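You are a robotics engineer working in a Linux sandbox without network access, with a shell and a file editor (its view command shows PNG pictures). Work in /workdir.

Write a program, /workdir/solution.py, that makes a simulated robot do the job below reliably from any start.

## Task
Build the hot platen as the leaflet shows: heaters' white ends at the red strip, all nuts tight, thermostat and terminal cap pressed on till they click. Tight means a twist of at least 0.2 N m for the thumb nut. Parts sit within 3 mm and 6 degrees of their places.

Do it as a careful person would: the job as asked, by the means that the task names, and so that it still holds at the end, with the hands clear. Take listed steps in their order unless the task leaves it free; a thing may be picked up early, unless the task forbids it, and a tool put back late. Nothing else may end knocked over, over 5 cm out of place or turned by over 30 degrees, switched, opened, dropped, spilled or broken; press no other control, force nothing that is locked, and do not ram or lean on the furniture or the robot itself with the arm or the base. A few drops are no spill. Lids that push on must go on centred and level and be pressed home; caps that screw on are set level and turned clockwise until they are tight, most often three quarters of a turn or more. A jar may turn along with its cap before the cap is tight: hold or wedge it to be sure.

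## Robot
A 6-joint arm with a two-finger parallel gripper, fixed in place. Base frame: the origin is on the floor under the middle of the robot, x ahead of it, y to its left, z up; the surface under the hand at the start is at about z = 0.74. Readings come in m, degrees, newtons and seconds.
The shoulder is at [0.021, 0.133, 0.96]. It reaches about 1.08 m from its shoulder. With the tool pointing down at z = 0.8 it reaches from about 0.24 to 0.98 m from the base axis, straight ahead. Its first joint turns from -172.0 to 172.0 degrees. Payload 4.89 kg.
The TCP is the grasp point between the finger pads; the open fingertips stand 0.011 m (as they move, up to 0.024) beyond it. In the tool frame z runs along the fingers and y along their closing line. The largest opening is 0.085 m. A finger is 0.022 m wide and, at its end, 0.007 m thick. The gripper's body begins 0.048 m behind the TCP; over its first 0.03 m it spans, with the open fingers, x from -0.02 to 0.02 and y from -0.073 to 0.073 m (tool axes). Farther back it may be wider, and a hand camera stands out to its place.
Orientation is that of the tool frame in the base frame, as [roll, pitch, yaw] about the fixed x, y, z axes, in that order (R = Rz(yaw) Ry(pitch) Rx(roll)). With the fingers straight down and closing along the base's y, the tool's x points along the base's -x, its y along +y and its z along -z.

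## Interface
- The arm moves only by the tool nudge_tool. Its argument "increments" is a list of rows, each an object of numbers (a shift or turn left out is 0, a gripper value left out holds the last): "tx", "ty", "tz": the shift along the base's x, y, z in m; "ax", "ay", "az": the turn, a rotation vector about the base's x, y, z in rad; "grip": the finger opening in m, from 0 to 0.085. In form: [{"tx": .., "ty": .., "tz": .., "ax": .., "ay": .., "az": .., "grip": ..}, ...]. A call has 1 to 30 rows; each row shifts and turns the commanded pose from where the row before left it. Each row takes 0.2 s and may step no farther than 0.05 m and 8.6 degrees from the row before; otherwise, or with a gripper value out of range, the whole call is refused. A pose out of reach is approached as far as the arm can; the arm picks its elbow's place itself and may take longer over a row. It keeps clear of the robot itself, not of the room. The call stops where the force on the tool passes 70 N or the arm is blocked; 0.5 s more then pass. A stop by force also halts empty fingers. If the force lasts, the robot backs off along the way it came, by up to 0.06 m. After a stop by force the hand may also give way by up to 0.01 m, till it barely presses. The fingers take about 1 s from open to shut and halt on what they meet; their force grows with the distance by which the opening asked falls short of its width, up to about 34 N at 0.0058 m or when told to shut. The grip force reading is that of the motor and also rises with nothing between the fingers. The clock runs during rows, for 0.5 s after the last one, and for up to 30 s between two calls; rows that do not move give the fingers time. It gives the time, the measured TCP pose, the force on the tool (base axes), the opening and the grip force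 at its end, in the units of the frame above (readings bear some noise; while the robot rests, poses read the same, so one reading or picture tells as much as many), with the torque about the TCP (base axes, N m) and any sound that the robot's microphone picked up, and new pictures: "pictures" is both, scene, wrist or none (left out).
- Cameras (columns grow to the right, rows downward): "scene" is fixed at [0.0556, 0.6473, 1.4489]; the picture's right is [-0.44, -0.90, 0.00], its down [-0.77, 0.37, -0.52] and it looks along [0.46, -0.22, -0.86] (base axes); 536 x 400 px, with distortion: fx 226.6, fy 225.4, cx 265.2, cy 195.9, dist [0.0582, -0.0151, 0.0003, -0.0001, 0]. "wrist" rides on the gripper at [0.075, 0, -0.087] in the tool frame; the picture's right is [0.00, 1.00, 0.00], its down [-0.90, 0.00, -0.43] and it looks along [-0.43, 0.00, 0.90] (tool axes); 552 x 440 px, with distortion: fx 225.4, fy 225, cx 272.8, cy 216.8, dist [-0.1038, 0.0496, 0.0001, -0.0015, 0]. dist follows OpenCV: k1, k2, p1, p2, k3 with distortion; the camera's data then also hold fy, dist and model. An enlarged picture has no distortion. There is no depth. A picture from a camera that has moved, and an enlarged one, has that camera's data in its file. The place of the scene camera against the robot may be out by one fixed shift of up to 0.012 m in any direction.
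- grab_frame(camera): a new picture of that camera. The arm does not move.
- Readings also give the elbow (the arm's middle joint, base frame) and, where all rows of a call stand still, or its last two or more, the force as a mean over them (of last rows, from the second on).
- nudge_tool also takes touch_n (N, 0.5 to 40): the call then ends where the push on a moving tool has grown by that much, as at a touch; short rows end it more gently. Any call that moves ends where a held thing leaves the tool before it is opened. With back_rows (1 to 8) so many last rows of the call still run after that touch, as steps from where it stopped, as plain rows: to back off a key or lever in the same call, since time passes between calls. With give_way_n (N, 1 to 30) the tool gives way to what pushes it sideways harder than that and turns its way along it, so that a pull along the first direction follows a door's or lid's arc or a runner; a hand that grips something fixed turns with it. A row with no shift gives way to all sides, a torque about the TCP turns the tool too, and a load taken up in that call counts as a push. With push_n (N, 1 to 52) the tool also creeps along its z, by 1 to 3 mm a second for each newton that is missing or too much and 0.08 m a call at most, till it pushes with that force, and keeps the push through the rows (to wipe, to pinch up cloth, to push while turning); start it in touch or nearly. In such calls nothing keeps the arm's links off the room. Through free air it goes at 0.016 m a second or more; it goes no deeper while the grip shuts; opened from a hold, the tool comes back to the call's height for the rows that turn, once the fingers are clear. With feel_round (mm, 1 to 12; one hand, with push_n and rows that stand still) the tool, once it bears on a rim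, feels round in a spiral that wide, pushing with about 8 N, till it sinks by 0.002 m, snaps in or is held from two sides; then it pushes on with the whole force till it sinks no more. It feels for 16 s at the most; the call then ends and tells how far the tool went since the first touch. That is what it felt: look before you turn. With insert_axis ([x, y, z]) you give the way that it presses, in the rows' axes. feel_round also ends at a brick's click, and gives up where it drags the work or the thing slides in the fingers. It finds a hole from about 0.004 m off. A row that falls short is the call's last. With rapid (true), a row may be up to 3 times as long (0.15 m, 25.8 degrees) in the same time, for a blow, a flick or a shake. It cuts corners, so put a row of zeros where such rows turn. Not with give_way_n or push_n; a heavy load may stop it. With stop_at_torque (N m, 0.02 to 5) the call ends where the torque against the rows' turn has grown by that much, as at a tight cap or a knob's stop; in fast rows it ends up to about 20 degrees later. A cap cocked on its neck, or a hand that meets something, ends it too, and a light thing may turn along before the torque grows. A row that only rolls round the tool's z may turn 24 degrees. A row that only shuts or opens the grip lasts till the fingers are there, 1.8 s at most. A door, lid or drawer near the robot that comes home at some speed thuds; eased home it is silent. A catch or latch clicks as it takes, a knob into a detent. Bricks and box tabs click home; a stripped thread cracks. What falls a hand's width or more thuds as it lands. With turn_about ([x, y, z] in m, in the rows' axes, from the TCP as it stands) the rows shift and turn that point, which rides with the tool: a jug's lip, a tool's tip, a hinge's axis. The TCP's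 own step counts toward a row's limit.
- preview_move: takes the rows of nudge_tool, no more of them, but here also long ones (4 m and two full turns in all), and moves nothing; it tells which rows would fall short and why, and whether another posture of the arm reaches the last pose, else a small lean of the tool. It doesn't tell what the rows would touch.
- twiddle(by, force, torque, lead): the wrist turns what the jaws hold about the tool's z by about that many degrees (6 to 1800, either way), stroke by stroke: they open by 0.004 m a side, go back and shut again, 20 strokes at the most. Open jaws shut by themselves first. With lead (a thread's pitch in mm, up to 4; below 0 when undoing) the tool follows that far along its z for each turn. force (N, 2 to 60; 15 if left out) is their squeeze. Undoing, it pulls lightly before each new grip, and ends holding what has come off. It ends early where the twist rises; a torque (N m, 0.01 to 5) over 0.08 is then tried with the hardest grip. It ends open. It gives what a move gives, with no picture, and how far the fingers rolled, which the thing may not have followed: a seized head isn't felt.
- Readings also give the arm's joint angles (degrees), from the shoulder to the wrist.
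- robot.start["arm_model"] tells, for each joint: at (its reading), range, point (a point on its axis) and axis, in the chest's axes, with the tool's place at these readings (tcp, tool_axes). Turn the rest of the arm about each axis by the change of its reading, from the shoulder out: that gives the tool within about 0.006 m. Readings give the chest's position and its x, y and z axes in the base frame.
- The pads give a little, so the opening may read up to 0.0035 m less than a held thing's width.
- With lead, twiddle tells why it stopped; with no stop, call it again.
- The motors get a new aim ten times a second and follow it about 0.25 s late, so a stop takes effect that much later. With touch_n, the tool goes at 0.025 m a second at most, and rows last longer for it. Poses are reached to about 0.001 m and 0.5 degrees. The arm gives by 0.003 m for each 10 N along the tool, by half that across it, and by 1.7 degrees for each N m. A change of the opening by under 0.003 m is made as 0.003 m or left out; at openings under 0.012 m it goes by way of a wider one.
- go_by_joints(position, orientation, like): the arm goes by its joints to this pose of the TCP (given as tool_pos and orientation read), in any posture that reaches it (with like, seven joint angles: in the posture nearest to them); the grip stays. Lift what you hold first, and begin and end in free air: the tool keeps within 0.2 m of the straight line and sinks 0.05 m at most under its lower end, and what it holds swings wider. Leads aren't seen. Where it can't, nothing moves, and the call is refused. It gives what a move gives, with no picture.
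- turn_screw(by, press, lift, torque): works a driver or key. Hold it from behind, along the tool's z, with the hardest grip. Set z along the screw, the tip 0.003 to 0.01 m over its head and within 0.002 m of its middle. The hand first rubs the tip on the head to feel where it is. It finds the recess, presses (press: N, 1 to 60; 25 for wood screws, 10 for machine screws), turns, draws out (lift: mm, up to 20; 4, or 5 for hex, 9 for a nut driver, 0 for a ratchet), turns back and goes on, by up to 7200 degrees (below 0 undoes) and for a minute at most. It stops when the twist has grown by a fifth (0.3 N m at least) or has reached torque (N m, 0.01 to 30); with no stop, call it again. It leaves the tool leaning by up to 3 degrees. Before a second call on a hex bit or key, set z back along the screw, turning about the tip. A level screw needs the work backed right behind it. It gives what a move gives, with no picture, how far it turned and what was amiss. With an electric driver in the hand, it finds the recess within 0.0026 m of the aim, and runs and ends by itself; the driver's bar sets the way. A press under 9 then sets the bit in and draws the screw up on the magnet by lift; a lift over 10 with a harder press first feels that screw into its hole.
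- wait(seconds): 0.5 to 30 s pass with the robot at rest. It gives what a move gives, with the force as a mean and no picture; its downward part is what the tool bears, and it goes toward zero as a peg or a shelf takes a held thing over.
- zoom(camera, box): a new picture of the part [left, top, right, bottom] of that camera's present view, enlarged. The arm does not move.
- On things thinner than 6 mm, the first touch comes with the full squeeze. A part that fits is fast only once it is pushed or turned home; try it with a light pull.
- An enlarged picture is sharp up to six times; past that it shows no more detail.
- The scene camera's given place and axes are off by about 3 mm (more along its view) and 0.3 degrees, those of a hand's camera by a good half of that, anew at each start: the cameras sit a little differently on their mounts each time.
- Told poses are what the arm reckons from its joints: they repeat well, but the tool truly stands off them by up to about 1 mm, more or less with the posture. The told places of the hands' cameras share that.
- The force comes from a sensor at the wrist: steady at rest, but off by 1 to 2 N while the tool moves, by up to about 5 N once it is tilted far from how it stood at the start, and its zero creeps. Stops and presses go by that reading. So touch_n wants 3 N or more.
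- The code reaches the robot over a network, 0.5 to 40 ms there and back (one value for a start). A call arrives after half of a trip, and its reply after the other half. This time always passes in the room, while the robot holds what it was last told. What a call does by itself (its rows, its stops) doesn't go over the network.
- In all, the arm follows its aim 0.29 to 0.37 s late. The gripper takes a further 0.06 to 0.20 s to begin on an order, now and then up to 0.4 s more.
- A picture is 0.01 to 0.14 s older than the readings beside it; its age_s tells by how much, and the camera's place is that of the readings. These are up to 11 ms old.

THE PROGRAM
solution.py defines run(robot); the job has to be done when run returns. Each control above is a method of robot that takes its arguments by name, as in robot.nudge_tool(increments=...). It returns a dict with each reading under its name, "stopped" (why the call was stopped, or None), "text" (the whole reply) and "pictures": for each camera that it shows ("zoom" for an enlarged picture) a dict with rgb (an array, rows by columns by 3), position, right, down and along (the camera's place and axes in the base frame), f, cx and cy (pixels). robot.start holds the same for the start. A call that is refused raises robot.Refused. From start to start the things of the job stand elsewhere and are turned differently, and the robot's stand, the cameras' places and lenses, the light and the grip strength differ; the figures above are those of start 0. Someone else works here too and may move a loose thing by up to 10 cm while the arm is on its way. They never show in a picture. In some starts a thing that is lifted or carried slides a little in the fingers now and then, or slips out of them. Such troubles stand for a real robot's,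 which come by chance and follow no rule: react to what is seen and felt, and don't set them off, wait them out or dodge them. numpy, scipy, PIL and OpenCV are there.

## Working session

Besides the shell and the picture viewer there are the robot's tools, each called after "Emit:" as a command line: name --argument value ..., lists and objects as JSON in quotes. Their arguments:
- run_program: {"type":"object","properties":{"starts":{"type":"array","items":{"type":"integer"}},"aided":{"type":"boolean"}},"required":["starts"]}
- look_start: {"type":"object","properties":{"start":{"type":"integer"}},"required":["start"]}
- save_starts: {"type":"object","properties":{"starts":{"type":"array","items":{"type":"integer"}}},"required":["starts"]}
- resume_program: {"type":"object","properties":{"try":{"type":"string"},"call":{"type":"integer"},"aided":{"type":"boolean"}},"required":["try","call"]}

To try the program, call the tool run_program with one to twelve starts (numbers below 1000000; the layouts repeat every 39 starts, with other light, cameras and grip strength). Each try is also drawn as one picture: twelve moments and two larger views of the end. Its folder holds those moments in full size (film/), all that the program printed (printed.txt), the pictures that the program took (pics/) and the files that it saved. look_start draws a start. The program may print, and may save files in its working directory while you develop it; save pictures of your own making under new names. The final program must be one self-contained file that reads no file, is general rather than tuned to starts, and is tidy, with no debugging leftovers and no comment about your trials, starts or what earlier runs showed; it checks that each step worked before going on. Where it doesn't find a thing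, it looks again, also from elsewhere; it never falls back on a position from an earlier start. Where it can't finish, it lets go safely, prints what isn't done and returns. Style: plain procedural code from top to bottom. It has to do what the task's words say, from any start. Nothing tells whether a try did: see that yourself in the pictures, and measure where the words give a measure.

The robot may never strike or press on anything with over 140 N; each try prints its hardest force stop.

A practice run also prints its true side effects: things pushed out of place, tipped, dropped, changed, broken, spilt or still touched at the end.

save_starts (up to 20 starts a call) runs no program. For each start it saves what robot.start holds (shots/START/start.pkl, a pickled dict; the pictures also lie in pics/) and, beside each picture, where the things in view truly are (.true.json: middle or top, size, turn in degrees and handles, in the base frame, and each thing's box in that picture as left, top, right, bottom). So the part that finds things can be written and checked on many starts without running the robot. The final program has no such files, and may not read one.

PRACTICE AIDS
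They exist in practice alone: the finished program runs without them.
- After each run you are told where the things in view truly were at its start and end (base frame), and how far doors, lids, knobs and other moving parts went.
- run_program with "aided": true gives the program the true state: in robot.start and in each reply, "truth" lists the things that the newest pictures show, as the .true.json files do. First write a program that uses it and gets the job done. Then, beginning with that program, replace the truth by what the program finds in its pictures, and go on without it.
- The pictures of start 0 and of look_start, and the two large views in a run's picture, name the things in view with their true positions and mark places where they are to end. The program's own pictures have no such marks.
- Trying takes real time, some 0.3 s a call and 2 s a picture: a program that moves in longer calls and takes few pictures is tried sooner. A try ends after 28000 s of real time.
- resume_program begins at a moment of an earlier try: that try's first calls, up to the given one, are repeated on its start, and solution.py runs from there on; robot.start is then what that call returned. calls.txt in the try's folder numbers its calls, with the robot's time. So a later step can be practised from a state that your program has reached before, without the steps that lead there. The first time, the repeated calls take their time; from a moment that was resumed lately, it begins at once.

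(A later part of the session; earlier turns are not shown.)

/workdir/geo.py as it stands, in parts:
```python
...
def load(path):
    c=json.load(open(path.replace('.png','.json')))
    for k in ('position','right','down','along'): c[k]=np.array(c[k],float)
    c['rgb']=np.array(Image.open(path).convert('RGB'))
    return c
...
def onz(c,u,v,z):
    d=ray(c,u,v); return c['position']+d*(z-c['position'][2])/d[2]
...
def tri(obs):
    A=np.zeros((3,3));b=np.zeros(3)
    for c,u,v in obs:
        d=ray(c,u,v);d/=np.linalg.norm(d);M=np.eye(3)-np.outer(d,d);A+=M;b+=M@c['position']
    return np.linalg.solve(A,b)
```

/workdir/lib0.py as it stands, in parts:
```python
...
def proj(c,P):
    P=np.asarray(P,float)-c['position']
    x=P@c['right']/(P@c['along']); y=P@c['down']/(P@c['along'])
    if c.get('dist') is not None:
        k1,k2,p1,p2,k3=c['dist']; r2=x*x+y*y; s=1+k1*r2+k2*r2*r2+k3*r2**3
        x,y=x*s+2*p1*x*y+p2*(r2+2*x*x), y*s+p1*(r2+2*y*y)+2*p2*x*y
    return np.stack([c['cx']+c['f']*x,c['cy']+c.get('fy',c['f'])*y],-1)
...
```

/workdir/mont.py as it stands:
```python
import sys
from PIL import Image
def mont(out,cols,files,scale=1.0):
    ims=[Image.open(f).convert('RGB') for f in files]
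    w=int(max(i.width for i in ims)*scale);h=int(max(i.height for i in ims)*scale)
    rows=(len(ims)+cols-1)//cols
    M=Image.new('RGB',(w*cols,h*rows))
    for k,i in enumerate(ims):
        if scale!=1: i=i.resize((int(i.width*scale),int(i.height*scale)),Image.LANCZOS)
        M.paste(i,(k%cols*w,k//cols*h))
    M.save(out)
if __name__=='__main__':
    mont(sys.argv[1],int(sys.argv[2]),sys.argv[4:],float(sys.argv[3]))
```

View /workdir/pics/m1.png

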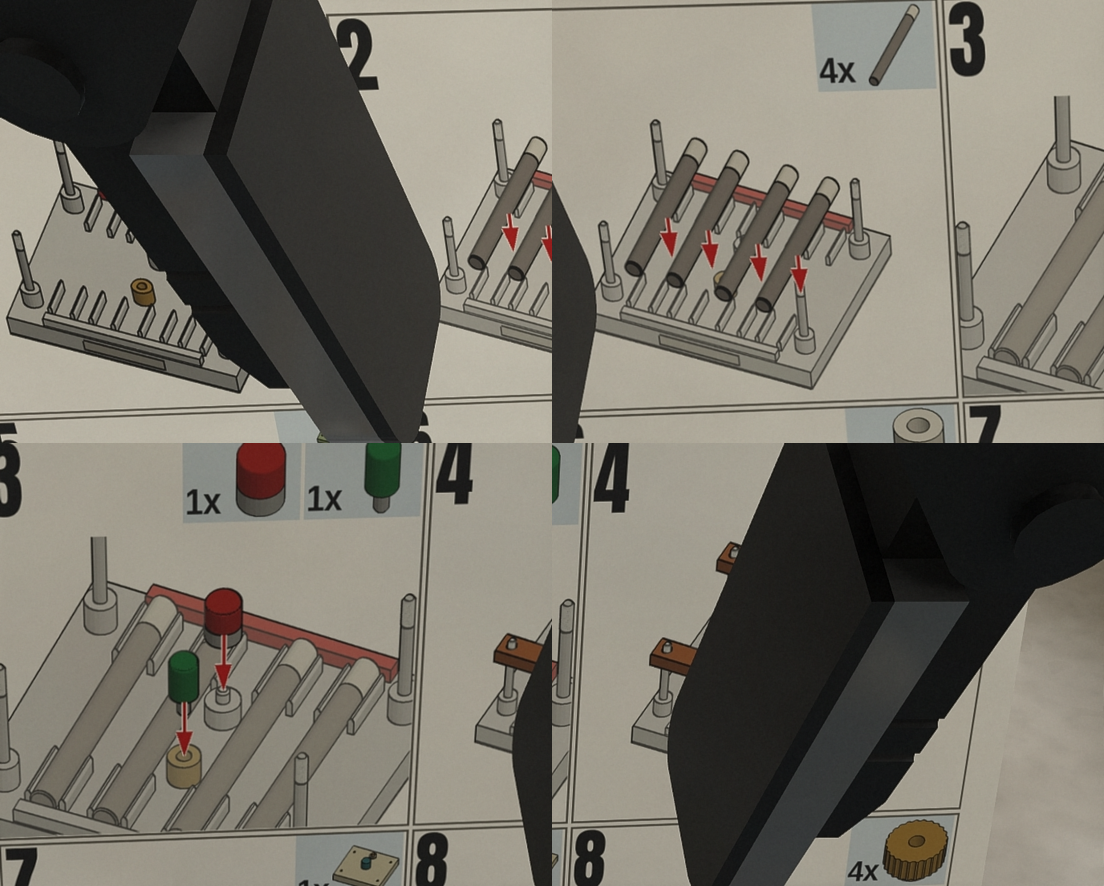

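View /workdir/pics/m2.png

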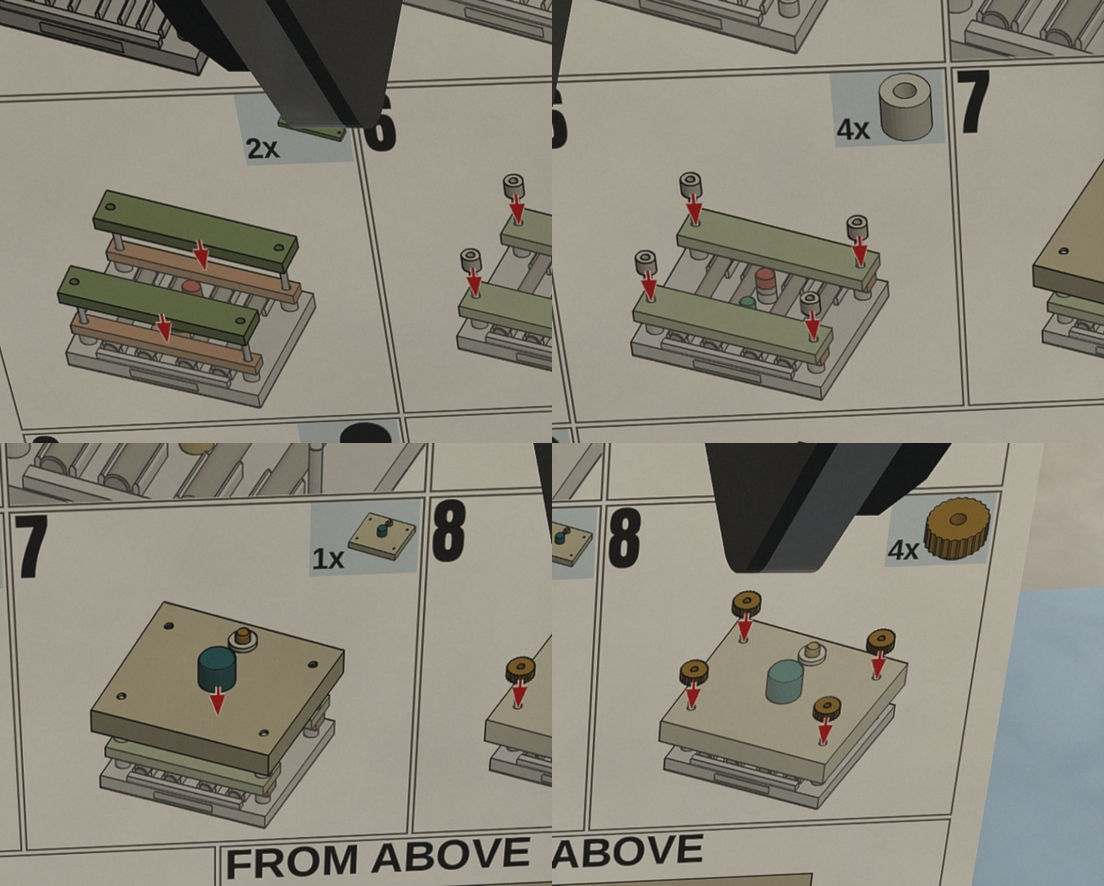

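View /workdir/pics/m3.png

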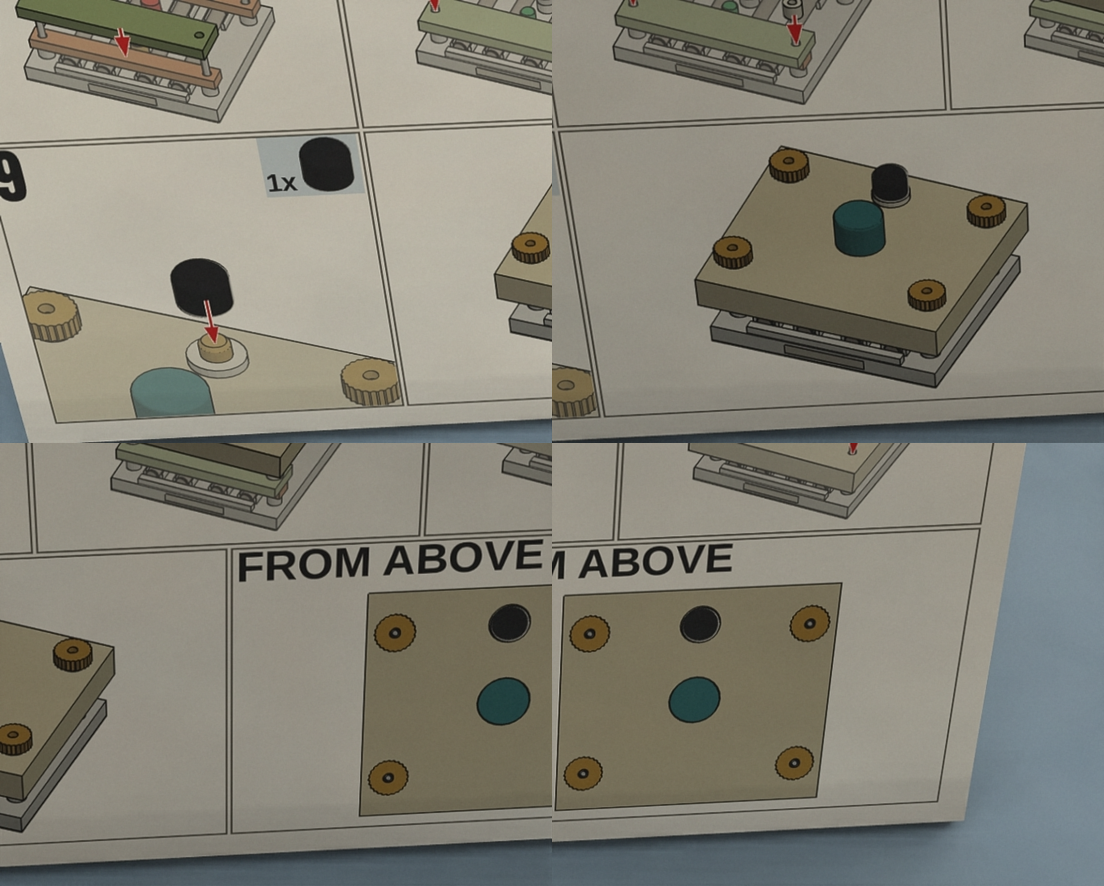

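```bash
cd /workdir; R=runs/004_start1; python3 mont.py pics/m1.png 2 1 $R/base{0,1,2,3}.png; python3 mont.py pics/m2.png 2 1 $R/basec{0,3,4}.png $R/base4.png; ls $R/pics | grep png
```

```text
000_scene.png
000_wrist.png
001_wrist.png
002_zoom.png
003_zoom.png
004_zoom.png
005_zoom.png
006_zoom.png
007_zoom.png
008_zoom.png
009_zoom.png
010_zoom.png
011_zoom.png
012_zoom.png
014_zoom.png
015_wrist.png
016_zoom.png
017_zoom.png
018_wrist.png
019_zoom.png
020_zoom.png
021_wrist.png
023_zoom.png
024_zoom.png
025_wrist.png
026_zoom.png
027_zoom.png
028_wrist.png
030_zoom.png
031_zoom.png
```

View /workdir/pics/m1.png

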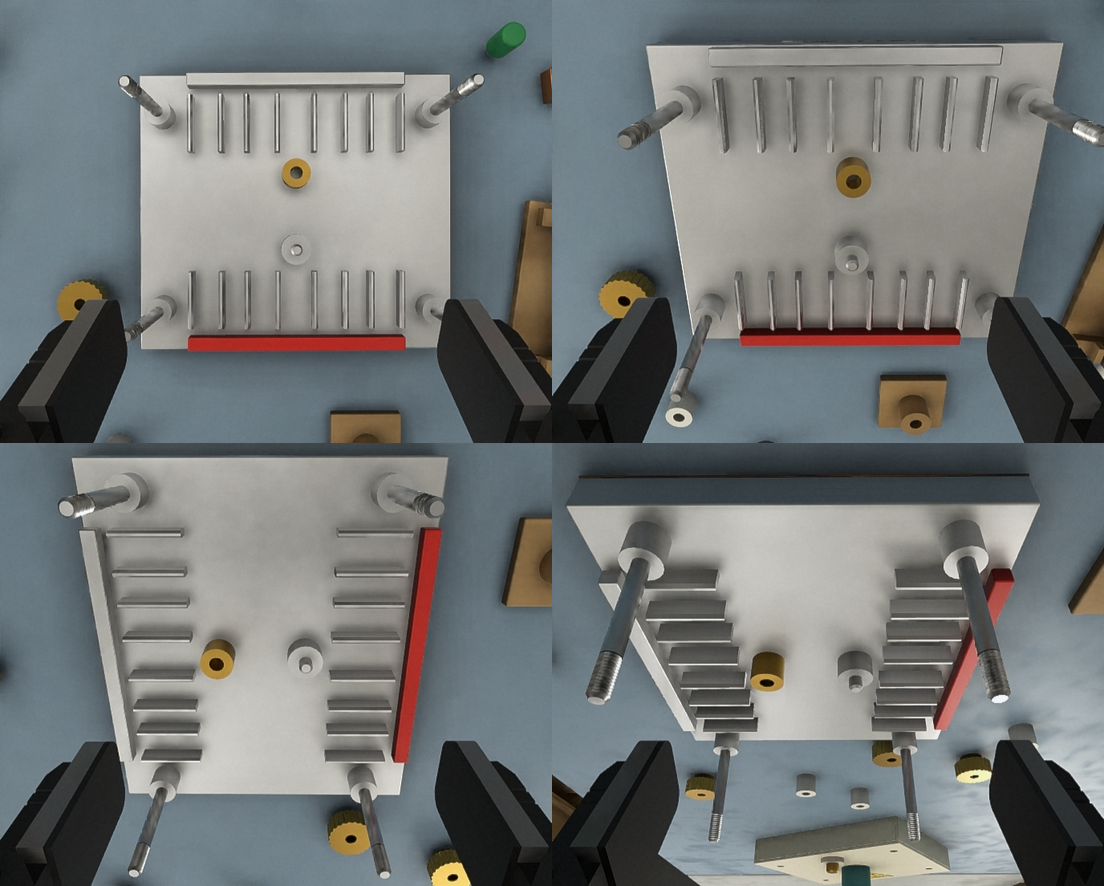

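View /workdir/pics/m2.png

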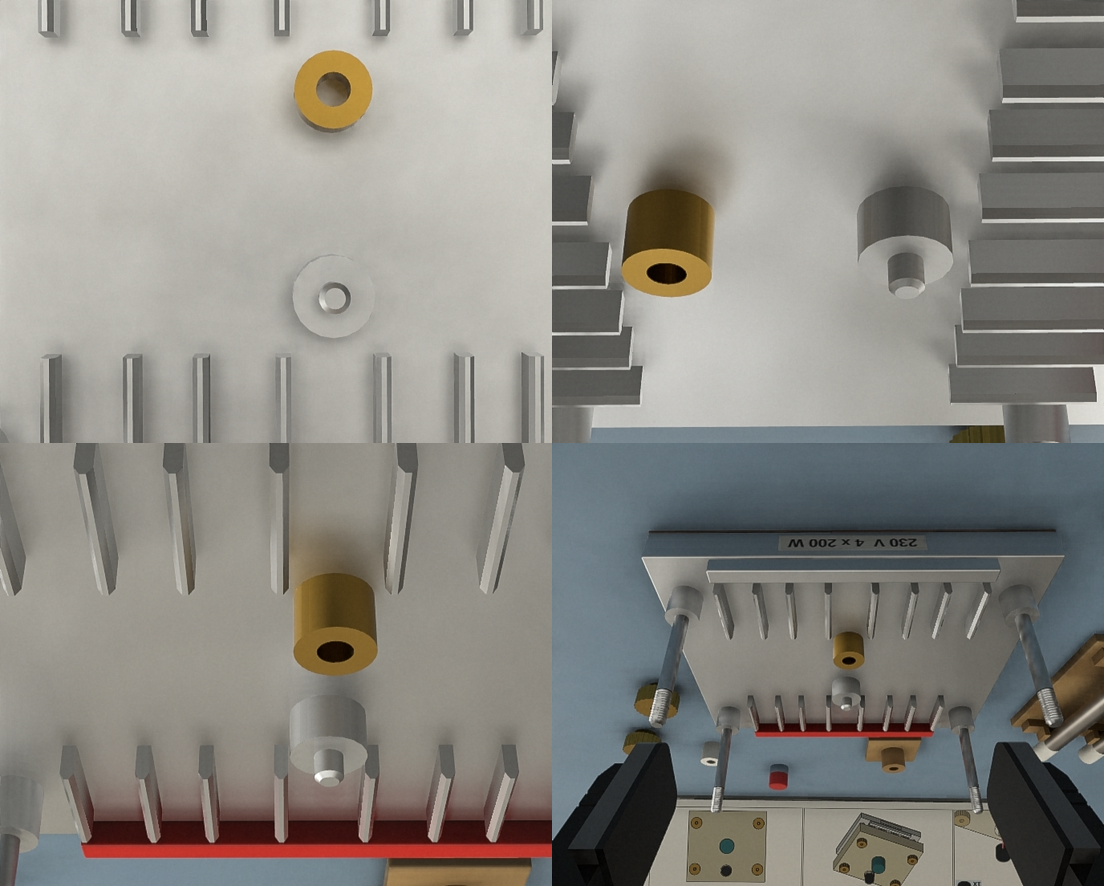

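```bash
cd /workdir; python3 - <<'EOF'
import json,collections,pickle,numpy as np
sz=collections.defaultdict(set)
for s in range(20):
    T={}
    for cam in ('scene','wrist'):
        for t in json.load(open(f'shots/{s}/pics/000_{cam}.true.json'))['things']:
            T[(t['name'],tuple(t['centre']))]=t
    for t in T.values(): sz[t['name']].add((tuple(t['size']),t['tilt'],tuple(t['foot_top_z']), tuple(sorted(set(t)-{'box'}))[-1]))
    d=pickle.load(open(f'shots/{s}/start.pkl','rb'))
    P=np.array([t['centre'] for t in T.values()])
    r=np.hypot(P[:,0],P[:,1])
    print(s,len(T),d['tool_pos'],d['chest position'],d['pictures']['scene']['position'],d['pictures']['scene']['f'],d['pictures']['wrist']['f'],d['pictures']['wrist']['rgb'].shape,d['pictures']['scene']['rgb'].shape,'r %.2f %.2f'%(r.min(),r.max()))
for k,v in sz.items(): print(k,v)
EOF
python3 mont.py pics/m1.png 3 0.9 shots/{2,3,4,5,6,7,8,9,10}/pics/000_scene.png;  python3 mont.py pics/m2.png 3 0.9 shots/{11,12,13,14,15,16,17,18,19}/pics/000_scene.png
```

```text
0 16 [0.5054, 0.2687, 1.0751] [0.0, 0.0, 0.9599] [0.0556 0.6473 1.4489] 226.6 225.4 (440, 552, 3) (400, 536, 3) r 0.62 0.98
1 16 [0.5461, 0.1306, 1.0492] [0.0, -0.0, 0.96] [0.057  0.4992 1.4495] 235.4 225.4 (440, 552, 3) (400, 536, 3) r 0.55 0.95
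2 16 [0.4226, 0.3644, 0.9818] [0.0, 0.0001, 0.9601] [0.3979 0.6479 1.2875] 190.0 225.4 (440, 552, 3) (400, 536, 3) r 0.58 0.93
3 16 [0.4217, 0.4844, 1.0701] [0.0002, 0.0002, 0.9599] [ 0.0548 -0.6411  1.4528] 240.3 225.4 (440, 552, 3) (400, 536, 3) r 0.54 0.95
4 16 [0.3777, 0.3057, 1.0244] [0.0001, 0.0, 0.96] [ 0.405  -0.4909  1.2931] 238.8 225.4 (440, 552, 3) (400, 536, 3) r 0.62 1.09
5 16 [0.0232, 0.6272, 1.0346] [0.0002, -0.0, 0.9601] [ 0.2213 -0.4886  1.4559] 210.7 225.4 (440, 552, 3) (400, 536, 3) r 0.59 0.97
6 16 [0.4498, 0.1877, 1.0818] [-0.0001, 0.0002, 0.96] [0.224  0.6475 1.4481] 200.0 225.4 (440, 552, 3) (400, 536, 3) r 0.56 0.91
7 16 [0.4617, 0.2785, 1.0052] [-0.0, 0.0, 0.9599] [0.0537 0.4988 1.4479] 217.7 225.4 (440, 552, 3) (400, 536, 3) r 0.59 0.99
8 16 [0.5315, 0.1065, 1.075] [-0.0001, -0.0001, 0.9602] [ 0.2205 -0.489   1.2944] 246.2 225.4 (440, 552, 3) (400, 536, 3) r 0.57 0.96
9 16 [0.271, 0.5119, 1.0728] [0.0, -0.0001, 0.9599] [ 0.4021 -0.4886  1.2959] 207.8 225.4 (440, 552, 3) (400, 536, 3) r 0.60 0.96
10 16 [0.1068, 0.5117, 1.0812] [-0.0001, -0.0, 0.96] [0.2213 0.5037 1.4478] 193.6 225.4 (440, 552, 3) (400, 536, 3) r 0.62 1.05
11 16 [0.2654, 0.4238, 1.023] [0.0, 0.0, 0.9601] [ 0.4012 -0.6403  1.4522] 228.7 225.4 (440, 552, 3) (400, 536, 3) r 0.57 0.91
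12 16 [0.3651, 0.3243, 1.0315] [-0.0, -0.0, 0.9601] [0.2237 0.501  1.2878] 197.5 225.4 (440, 552, 3) (400, 536, 3) r 0.58 0.94
13 16 [0.3076, 0.4517, 1.0057] [0.0, 0.0001, 0.9598] [ 0.2251 -0.6394  1.2966] 271.9 225.4 (440, 552, 3) (400, 536, 3) r 0.62 0.95
14 16 [0.597, 0.0562, 1.0364] [-0.0, -0.0001, 0.96] [ 0.4003 -0.6383  1.2965] 213.5 225.4 (440, 552, 3) (400, 536, 3) r 0.60 1.07
15 16 [0.3124, 0.3488, 1.0444] [0.0, -0.0001, 0.9599] [ 0.2225 -0.6405  1.2924] 262.7 225.4 (440, 552, 3) (400, 536, 3) r 0.51 1.00
16 16 [0.1137, 0.4386, 0.9802] [0.0, -0.0002, 0.96] [0.3981 0.647  1.4477] 248.0 225.4 (440, 552, 3) (400, 536, 3) r 0.59 0.95
17 16 [0.046, 0.6148, 1.0277] [0.0, 0.0, 0.96] [ 0.4033 -0.4905  1.4526] 227.2 225.4 (440, 552, 3) (400, 536, 3) r 0.50 0.95
18 16 [0.3998, 0.4167, 0.9873] [0.0003, 0.0002, 0.9601] [ 0.0554 -0.4904  1.2945] 244.3 225.4 (440, 552, 3) (400, 536, 3) r 0.55 0.94
19 16 [0.5225, 0.349, 1.0832] [0.0001, -0.0, 0.96] [ 0.2219 -0.6389  1.4549] 214.1 225.4 (440, 552, 3) (400, 536, 3) r 0.51 0.88
cartridge heater {((0.012, 0.13, 0.012), 0, (0.74, 0.752), 'yaw'), ((0.012, 0.13, 0.012), 76, (0.739, 0.762), 'yaw'), ((0.012, 0.13, 0.012), 45, (0.737, 0.755), 'yaw'), ((0.012, 0.13, 0.012), 8, (0.739, 0.753), 'yaw'), ((0.012, 0.13, 0.012), 9, (0.74, 0.773), 'yaw'), ((0.012, 0.13, 0.012), 0, (0.752, 0.764), 'yaw'), ((0.012, 0.13, 0.012), 36, (0.743, 0.771), 'yaw'), ((0.012, 0.13, 0.012), 126, (0.738, 0.755), 'yaw'), ((0.012, 0.13, 0.012), 153, (0.738, 0.755), 'yaw'), ((0.012, 0.13, 0.012), 4, (0.74, 0.761), 'yaw')}
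heat sensor {((0.013, 0.013, 0.029), 90, (0.739, 0.754), 'yaw'), ((0.013, 0.013, 0.029), 0, (0.75, 0.779), 'yaw'), ((0.013, 0.013, 0.029), 0, (0.74, 0.769), 'yaw')}
copper clamp bar {((0.162, 0.018, 0.01), 0, (0.74, 0.75), 'yaw')}
insulating block {((0.162, 0.038, 0.012), 0, (0.74, 0.752), 'yaw')}
platen cover {((0.18, 0.16, 0.055), 0, (0.74, 0.795), 'yaw')}
white spacer {((0.016, 0.016, 0.014), 0, (0.74, 0.754), 'yaw')}
safety thermostat {((0.016, 0.016, 0.018), 0, (0.74, 0.758), 'yaw')}
terminal cap {((0.024, 0.024, 0.018), 0, (0.74, 0.758), 'yaw')}
thumb nut {((0.025, 0.025, 0.015), 0, (0.74, 0.755), 'yaw')}
```

View /workdir/pics/m1.png

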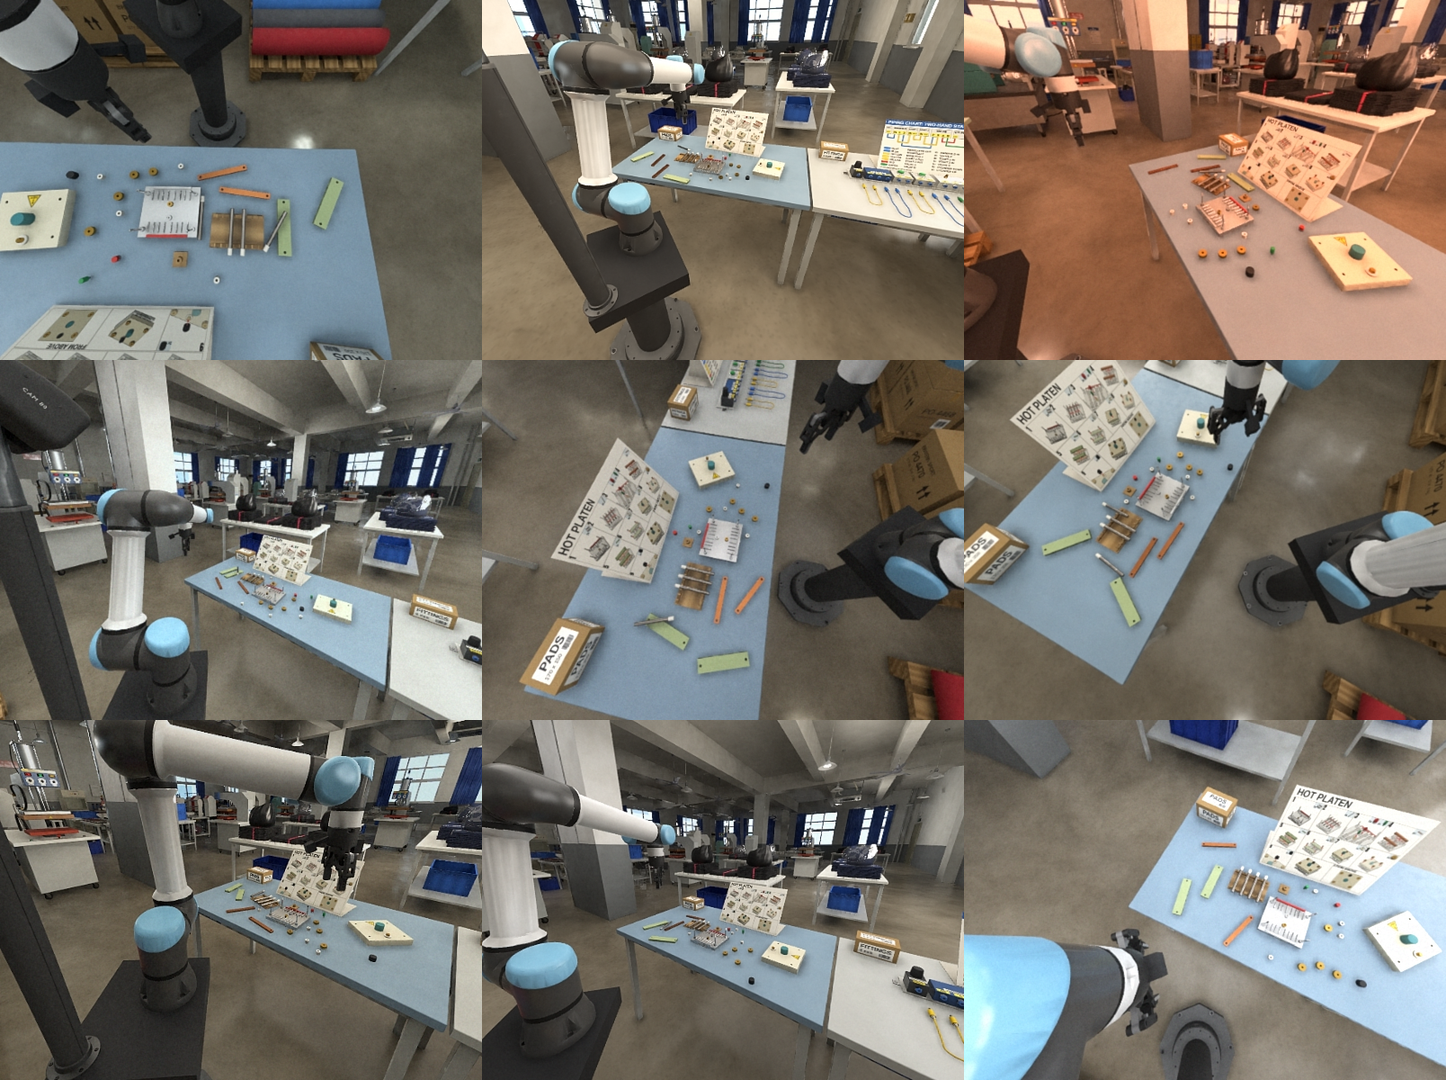

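View /workdir/pics/m2.png

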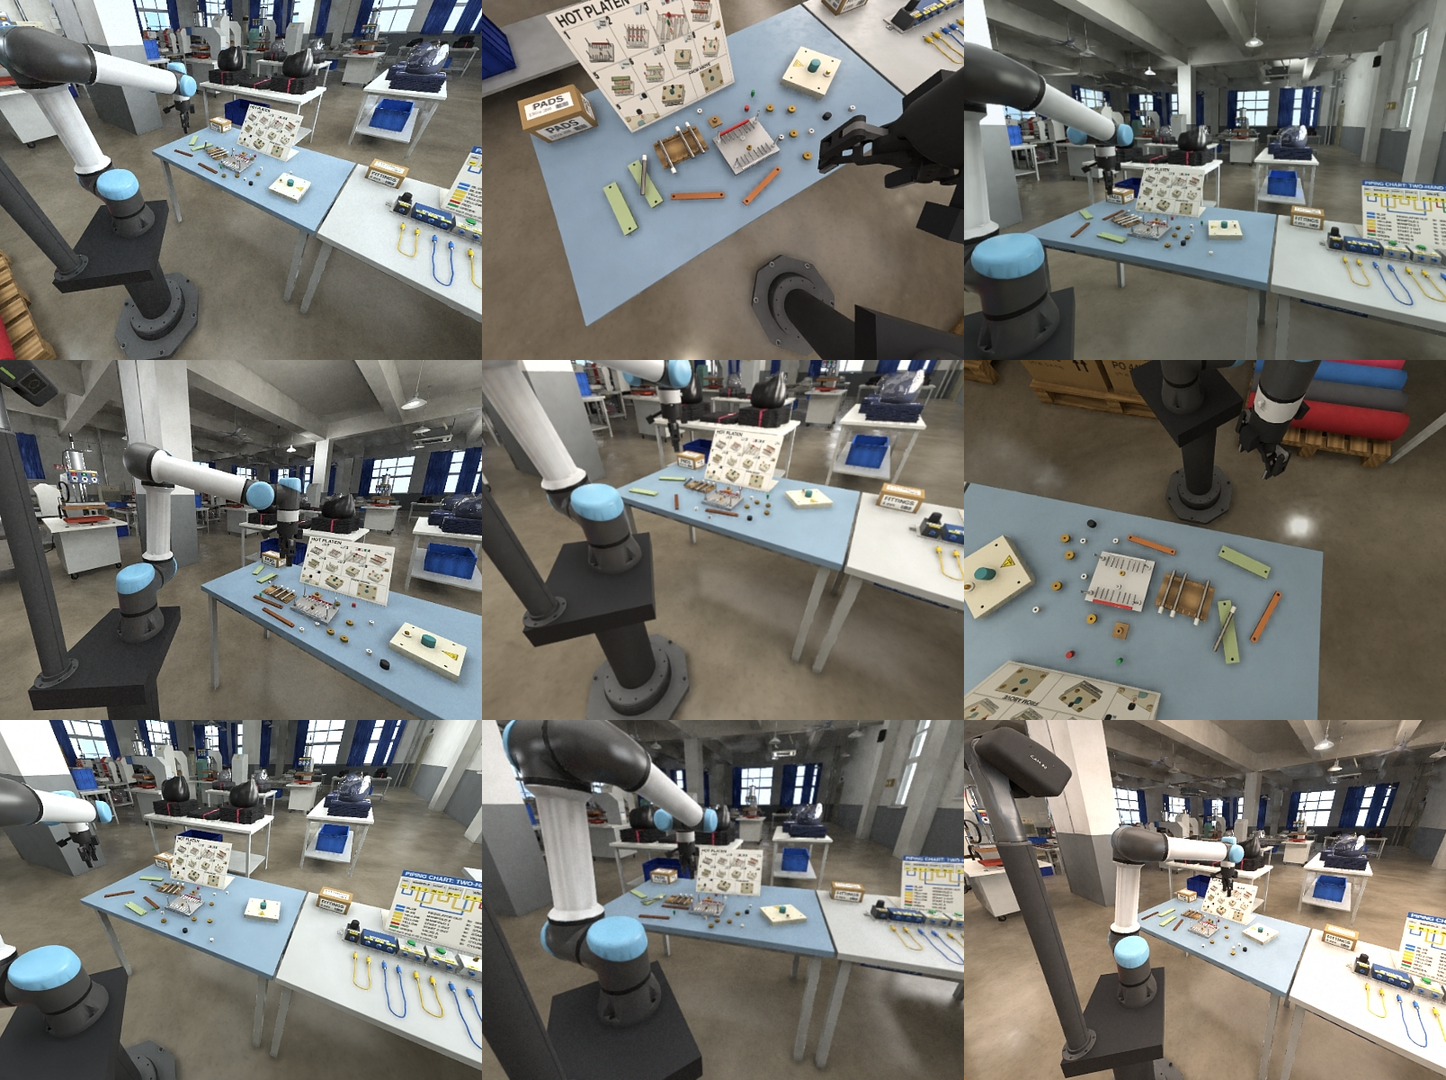

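```bash
cd /workdir; python3 - <<'EOF'
import json,collections,pickle,numpy as np
import cv2
tiles=[]
for s in range(20):
    T={}
    for cam in ('scene','wrist'):
        for t in json.load(open(f'shots/{s}/pics/000_{cam}.true.json'))['things']:
            T[(t['name'],tuple(t['centre']))]=t
    print(s,[ (t['name'][:4],t['centre'],t['yaw'],t['tilt']) for t in T.values() if (t['name']=='cartridge heater' and (t['centre'][2]!=0.758 or t['tilt'])) or t['name'] in('heat sensor','platen cover')])
    im=np.full((400,400,3),255,np.uint8)
    f=lambda p:(int((p[0]+.35)*260),int(400-(p[1]+.25)*260))
    cv2.circle(im,f((0,0)),5,(0,0,0),-1); cv2.circle(im,f((0,0)),int(.98*260),(200,200,200),1)
    col={'cartridge heater':(90,90,90),'heat sensor':(0,200,0),'copper clamp bar':(0,100,220),'insulating block':(100,200,150),'platen cover':(100,180,200),'white spacer':(255,100,100),'safety thermostat':(0,0,255),'terminal cap':(0,0,0),'thumb nut':(0,200,255)}
    for t in T.values():
        b=cv2.boxPoints(((t['centre'][0],t['centre'][1]),(t['size'][0],t['size'][1]),t['yaw']))
        cv2.fillPoly(im,[np.array([f(p) for p in b])],col[t['name']])
    d=pickle.load(open(f'shots/{s}/start.pkl','rb'))
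    cv2.drawMarker(im,f(d['tool_pos']),(255,0,255),cv2.MARKER_CROSS,10)
    cv2.drawMarker(im,f(d['pictures']['scene']['position']),(255,0,0),cv2.MARKER_DIAMOND,10)
    cv2.putText(im,str(s),(5,20),0,.7,(0,0,0)); im[0]=0; im[:,0]=0
    tiles.append(im[:360])
cv2.imwrite('pics/m1.png',cv2.resize(np.vstack([np.hstack(tiles[i*5:i*5+5]) for i in range(4)]),None,fx=.8,fy=.8,interpolation=cv2.INTER_AREA))
EOF
```

```text
0 [('cart', [0.315, 0.697, 0.75], 104.0, 4), ('heat', [0.658, 0.707, 0.754], 56.0, 0), ('plat', [0.904, 0.37, 0.767], -76.0, 0)]
1 [('cart', [0.463, 0.704, 0.75], -179.0, 76), ('heat', [0.457, 0.433, 0.754], 39.0, 0), ('plat', [0.918, 0.156, 0.767], 75.0, 0)]
2 [('cart', [0.345, 0.748, 0.757], -71.0, 36), ('cart', [0.478, 0.565, 0.746], 135.0, 8), ('heat', [0.801, 0.473, 0.754], 162.0, 0), ('plat', [0.819, 0.236, 0.767], -41.0, 0)]
3 [('cart', [0.519, 0.8, 0.746], -158.0, 0), ('heat', [0.754, 0.519, 0.754], -33.0, 0), ('plat', [0.875, 0.242, 0.767], 37.0, 0)]
4 [('cart', [0.904, 0.319, 0.746], 63.0, 153), ('heat', [0.797, -0.201, 0.754], 118.0, 0), ('plat', [0.982, -0.329, 0.767], 158.0, 0)]
5 [('plat', [0.852, 0.384, 0.767], -38.0, 0)]
6 [('heat', [0.577, 0.571, 0.754], 166.0, 0), ('plat', [0.797, 0.329, 0.767], -100.0, 0)]
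7 [('cart', [0.283, 0.771, 0.746], -54.0, 0), ('cart', [0.486, 0.712, 0.757], -49.0, 9), ('heat', [0.664, 0.496, 0.754], 61.0, 0), ('plat', [0.776, 0.275, 0.767], 59.0, 0)]
8 [('cart', [0.419, 0.809, 0.746], -49.0, 0), ('heat', [0.712, 0.492, 0.754], -167.0, 0), ('plat', [0.884, 0.331, 0.767], -180.0, 0)]
9 [('cart', [0.266, 0.736, 0.746], 151.0, 45), ('heat', [0.741, 0.525, 0.754], -48.0, 0), ('plat', [0.862, 0.253, 0.767], 45.0, 0)]
10 [('heat', [0.714, 0.622, 0.754], 2.0, 0), ('plat', [0.927, 0.325, 0.767], -177.0, 0)]
11 [('heat', [0.432, 0.445, 0.754], -48.0, 0), ('plat', [0.788, 0.201, 0.767], 46.0, 0)]
12 [('heat', [0.738, 0.506, 0.754], -131.0, 0), ('plat', [0.888, 0.317, 0.767], 166.0, 0)]
13 [('cart', [0.402, 0.835, 0.746], -50.0, 0), ('heat', [0.767, 0.479, 0.754], 15.0, 0), ('plat', [0.837, 0.36, 0.767], -117.0, 0)]
14 [('cart', [0.653, 0.49, 0.746], 143.0, 45), ('heat', [0.538, 0.263, 0.764], 28.0, 0), ('plat', [1.066, -0.067, 0.767], 35.0, 0)]
15 [('cart', [0.4, 0.723, 0.746], -32.0, 0), ('heat', [0.764, 0.38, 0.754], -33.0, 0), ('plat', [0.951, 0.306, 0.767], -7.0, 0)]
16 [('heat', [0.664, 0.644, 0.754], -65.0, 0), ('plat', [0.865, 0.233, 0.767], -84.0, 0)]
17 [('cart', [0.269, 0.801, 0.75], 37.0, 4), ('heat', [0.247, 0.544, 0.746], 104.0, 90), ('plat', [0.828, 0.332, 0.767], -32.0, 0)]
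18 [('heat', [0.349, 0.521, 0.754], 119.0, 0), ('plat', [0.826, 0.225, 0.767], 163.0, 0)]
19 [('cart', [0.434, 0.678, 0.746], 145.0, 126), ('heat', [0.505, 0.601, 0.754], -76.0, 0), ('plat', [0.786, 0.404, 0.767], -149.0, 0)]
```

View /workdir/pics/m1.png

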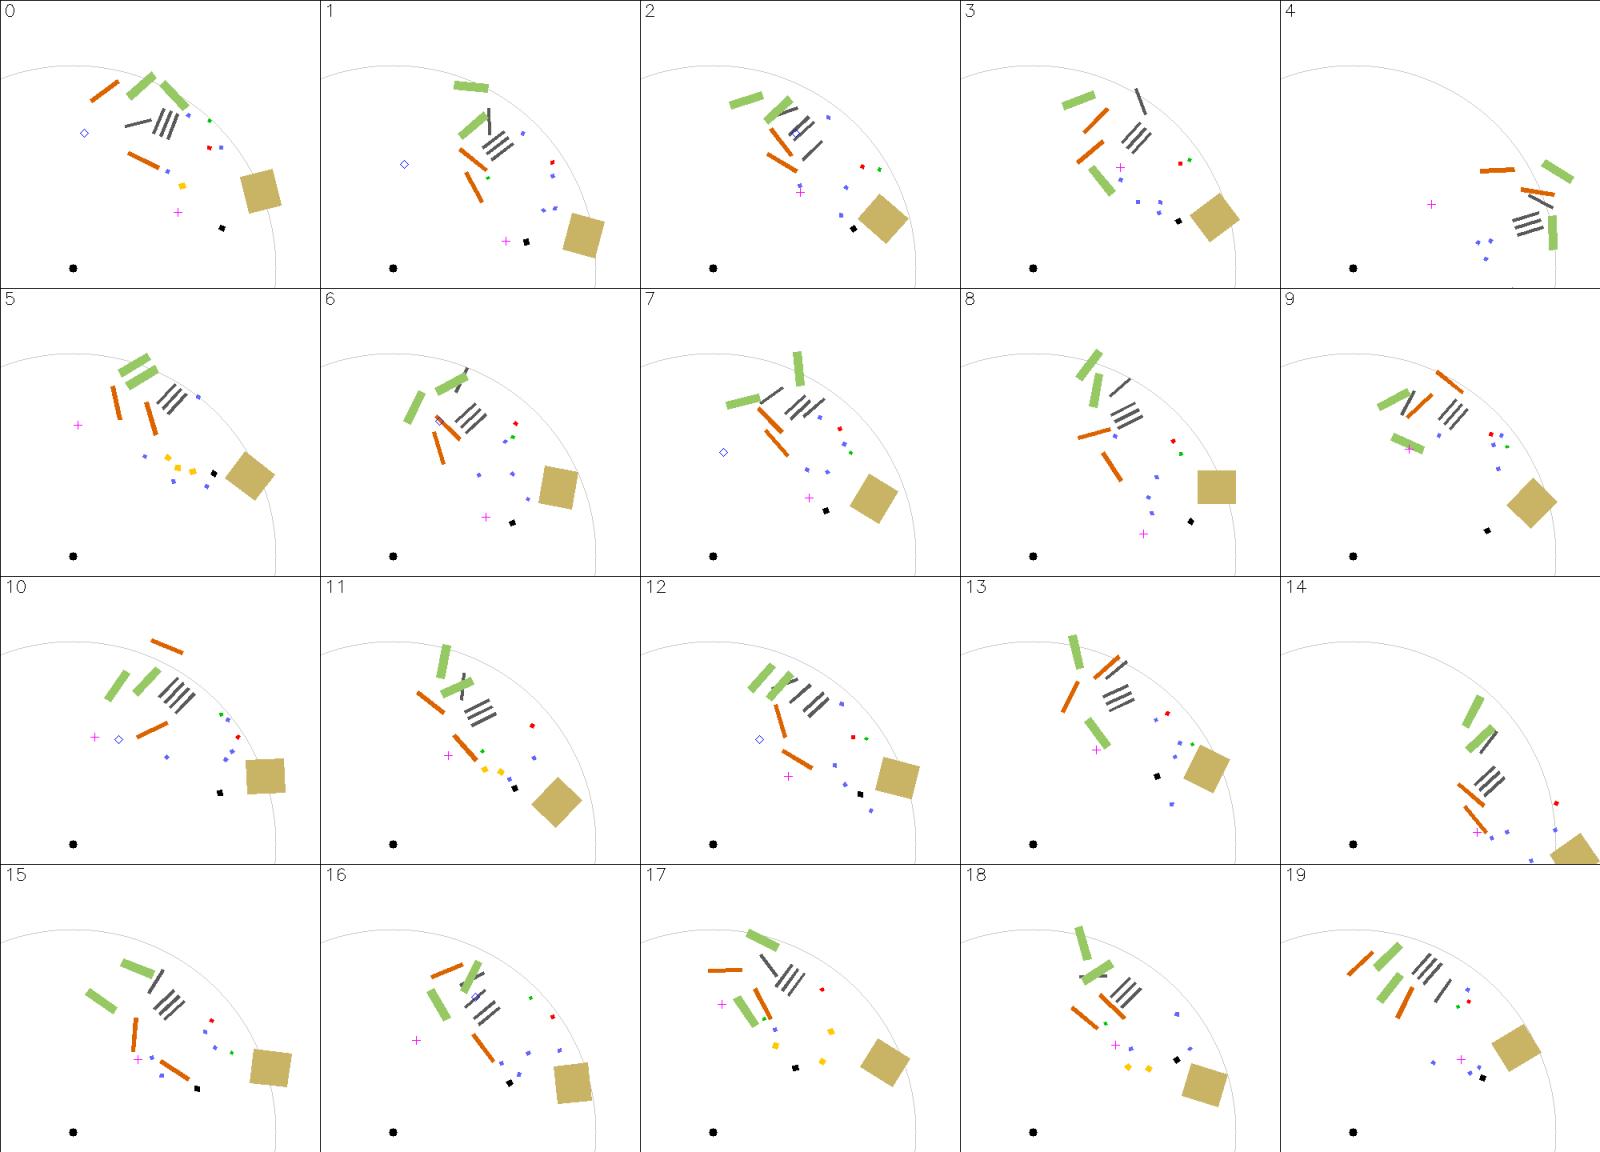

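```bash
cd /workdir
python3 - <<'EOF'
from geo import *
R='runs/004_start1/pics/'
c0=load(R+'016_zoom.png');c1=load(R+'019_zoom.png');c2=load(R+'023_zoom.png');c3=load(R+'026_zoom.png');c4=load(R+'030_zoom.png')
for c in (c0,c1,c2,c3,c4): print(c['position'],c['f'],c['cx'],c['cy'],c['rgb'].shape)
F={
'studA':[(c0,124,81),(c1,624-552,141),(c2,133,873-443),(c3,715-552,838-443),(c4,656-552,721-443)],
'studB':[(c0,478,79),(c2,66,509-443),(c3,593-552,698-443),(c4,1053-552,723-443)],
'studC':[(c1,677-552,398),(c2,384,874-443),(c3,913-552,836-443),(c4,716-552,810-443)],
'studD':[(c2,436,509-443),(c3,1000-552,698-443),(c4,978-552,811-443)],
'sock':[(c0,296.5,172.5),(c1,853.5-552,181),(c2,217,664-443),(c3,767-552,683-443),(c4,849-552,660.5-443)],
'pin':[(c0,297,250),(c1,852-552,265),(c2,306,668-443),(c3,855-552,688-443),(c4,846-552,707-443)],
'cornA':[(c0,140,75),(c1,647-552,45),(c4,641-552,557-443)],
'cornB':[(c0,450,75),(c1,1063-552,43),(c2,72,458-443),(c3,567-552,505-443),(c4,1064-552,556-443)],
'cornD':[(c2,448,458-443),(c3,1040-552,503-443),(c0,450,348)],
'redC':[(c0,188,350),(c1,741-552,346),(c2,406,763-443)],
'redD':[(c0,405,349),(c1,960-552,343),(c2,441,530-443),(c3,1014-552,584-443)],
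}
P={k:tri(v) for k,v in F.items()}
C=sum(P['stud'+k] for k in 'ABCD')/4
ex=(P['studA']+P['studC']-P['studB']-P['studD']);ex[2]=0;ex/=np.linalg.norm(ex);ey=np.cross([0,0,1],ex)
print(C,ex,ey)
for k,p in P.items(): print(k,np.round([(p-C)@ex*1e3,(p-C)@ey*1e3,(p[2]-.74)*1e3],1),[np.round(np.linalg.norm(proj(c,p)-(u,v)),1) for c,u,v in F[k]])
f=lambda p:np.round([(p-C)@ex*1e3,(p-C)@ey*1e3,(p[2]-.74)*1e3],1)
for u in (190,221,246,277,314,345,371,402): print(f(onz(c0,u,94,.766)),f(onz(c0,u,152,.766)),f(onz(c0,u,271,.766)),f(onz(c0,u,329,.766)))
print(f(onz(c0,187,73,.764)),f(onz(c0,404,85,.764)),f(onz(c0,188,337,.764)))
EOF
```

```text
[0.6124 0.4168 1.0043] 457.2 276.7 224.2 (443, 552, 3)
[0.5469 0.3506 0.954 ] 457.3 274.5 222.1 (443, 552, 3)
[0.5479 0.4835 0.954 ] 456.9 274.4 223.1 (443, 552, 3)
[0.4856 0.5454 0.8801] 457.3 276.6 222.1 (443, 552, 3)
[0.4675 0.2723 0.8969] 457.2 274.4 224.2 (443, 552, 3)
[0.60192881 0.41913959 0.82108471] [ 0.71120106 -0.70298866  0.        ] [ 0.70298866  0.71120106 -0.        ]
studA [ 71.  -50.9  80.6] [np.float64(3.7), np.float64(2.4), np.float64(6.0), np.float64(0.5), np.float64(2.7)]
studB [-70.9 -51.1  81. ] [np.float64(3.8), np.float64(8.4), np.float64(3.7), np.float64(3.5)]
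studC [70.4 50.9 81.4] [np.float64(3.3), np.float64(5.2), np.float64(2.6), np.float64(1.2)]
studD [-70.5  51.1  81.4] [np.float64(7.0), np.float64(1.8), np.float64(3.3)]
sock [ -0.4 -19.2  31.7] [np.float64(2.9), np.float64(2.4), np.float64(4.9), np.float64(1.1), np.float64(2.7)]
pin [-0.2 19.9 35. ] [np.float64(3.2), np.float64(2.1), np.float64(5.2), np.float64(1.1), np.float64(1.9)]
cornA [ 82.8 -73.   16.9] [np.float64(1.4), np.float64(1.4), np.float64(2.7)]
cornB [-83.3 -72.6  18.8] [np.float64(3.5), np.float64(2.5), np.float64(7.5), np.float64(1.0), np.float64(4.9)]
cornD [-82.2  74.3  19.3] [np.float64(5.6), np.float64(3.0), np.float64(3.8)]
redC [55.4 71.4 30.1] [np.float64(2.5), np.float64(2.5), np.float64(2.3)]
redD [-56.6  72.1  28. ] [np.float64(2.8), np.float64(3.7), np.float64(5.0), np.float64(0.7)]
[ 53.7 -59.6  26. ] [ 53.9 -29.5  26. ] [54.4 32.5 26. ] [54.7 62.8 26. ]
[ 37.5 -59.5  26. ] [ 37.8 -29.4  26. ] [38.2 32.6 26. ] [38.5 62.9 26. ]
[ 24.6 -59.4  26. ] [ 24.8 -29.4  26. ] [25.2 32.6 26. ] [25.4 63.  26. ]
[  8.5 -59.3  26. ] [  8.6 -29.3  26. ] [ 9.  32.7 26. ] [ 9.2 63.1 26. ]
[-10.8 -59.2  26. ] [-10.6 -29.1  26. ] [-10.3  32.9  26. ] [-10.1  63.2  26. ]
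[-26.9 -59.1  26. ] [-26.8 -29.   26. ] [-26.5  33.   26. ] [-26.3  63.3  26. ]
[-40.4 -59.1  26. ] [-40.3 -29.   26. ] [-40.  33.  26.] [-39.9  63.4  26. ]
[-56.5 -59.   26. ] [-56.4 -28.9  26. ] [-56.2  33.1  26. ] [-56.1  63.5  26. ]
[ 55.5 -71.1  24. ] [-58.1 -64.2  24. ] [56.1 67.5 24. ]
```

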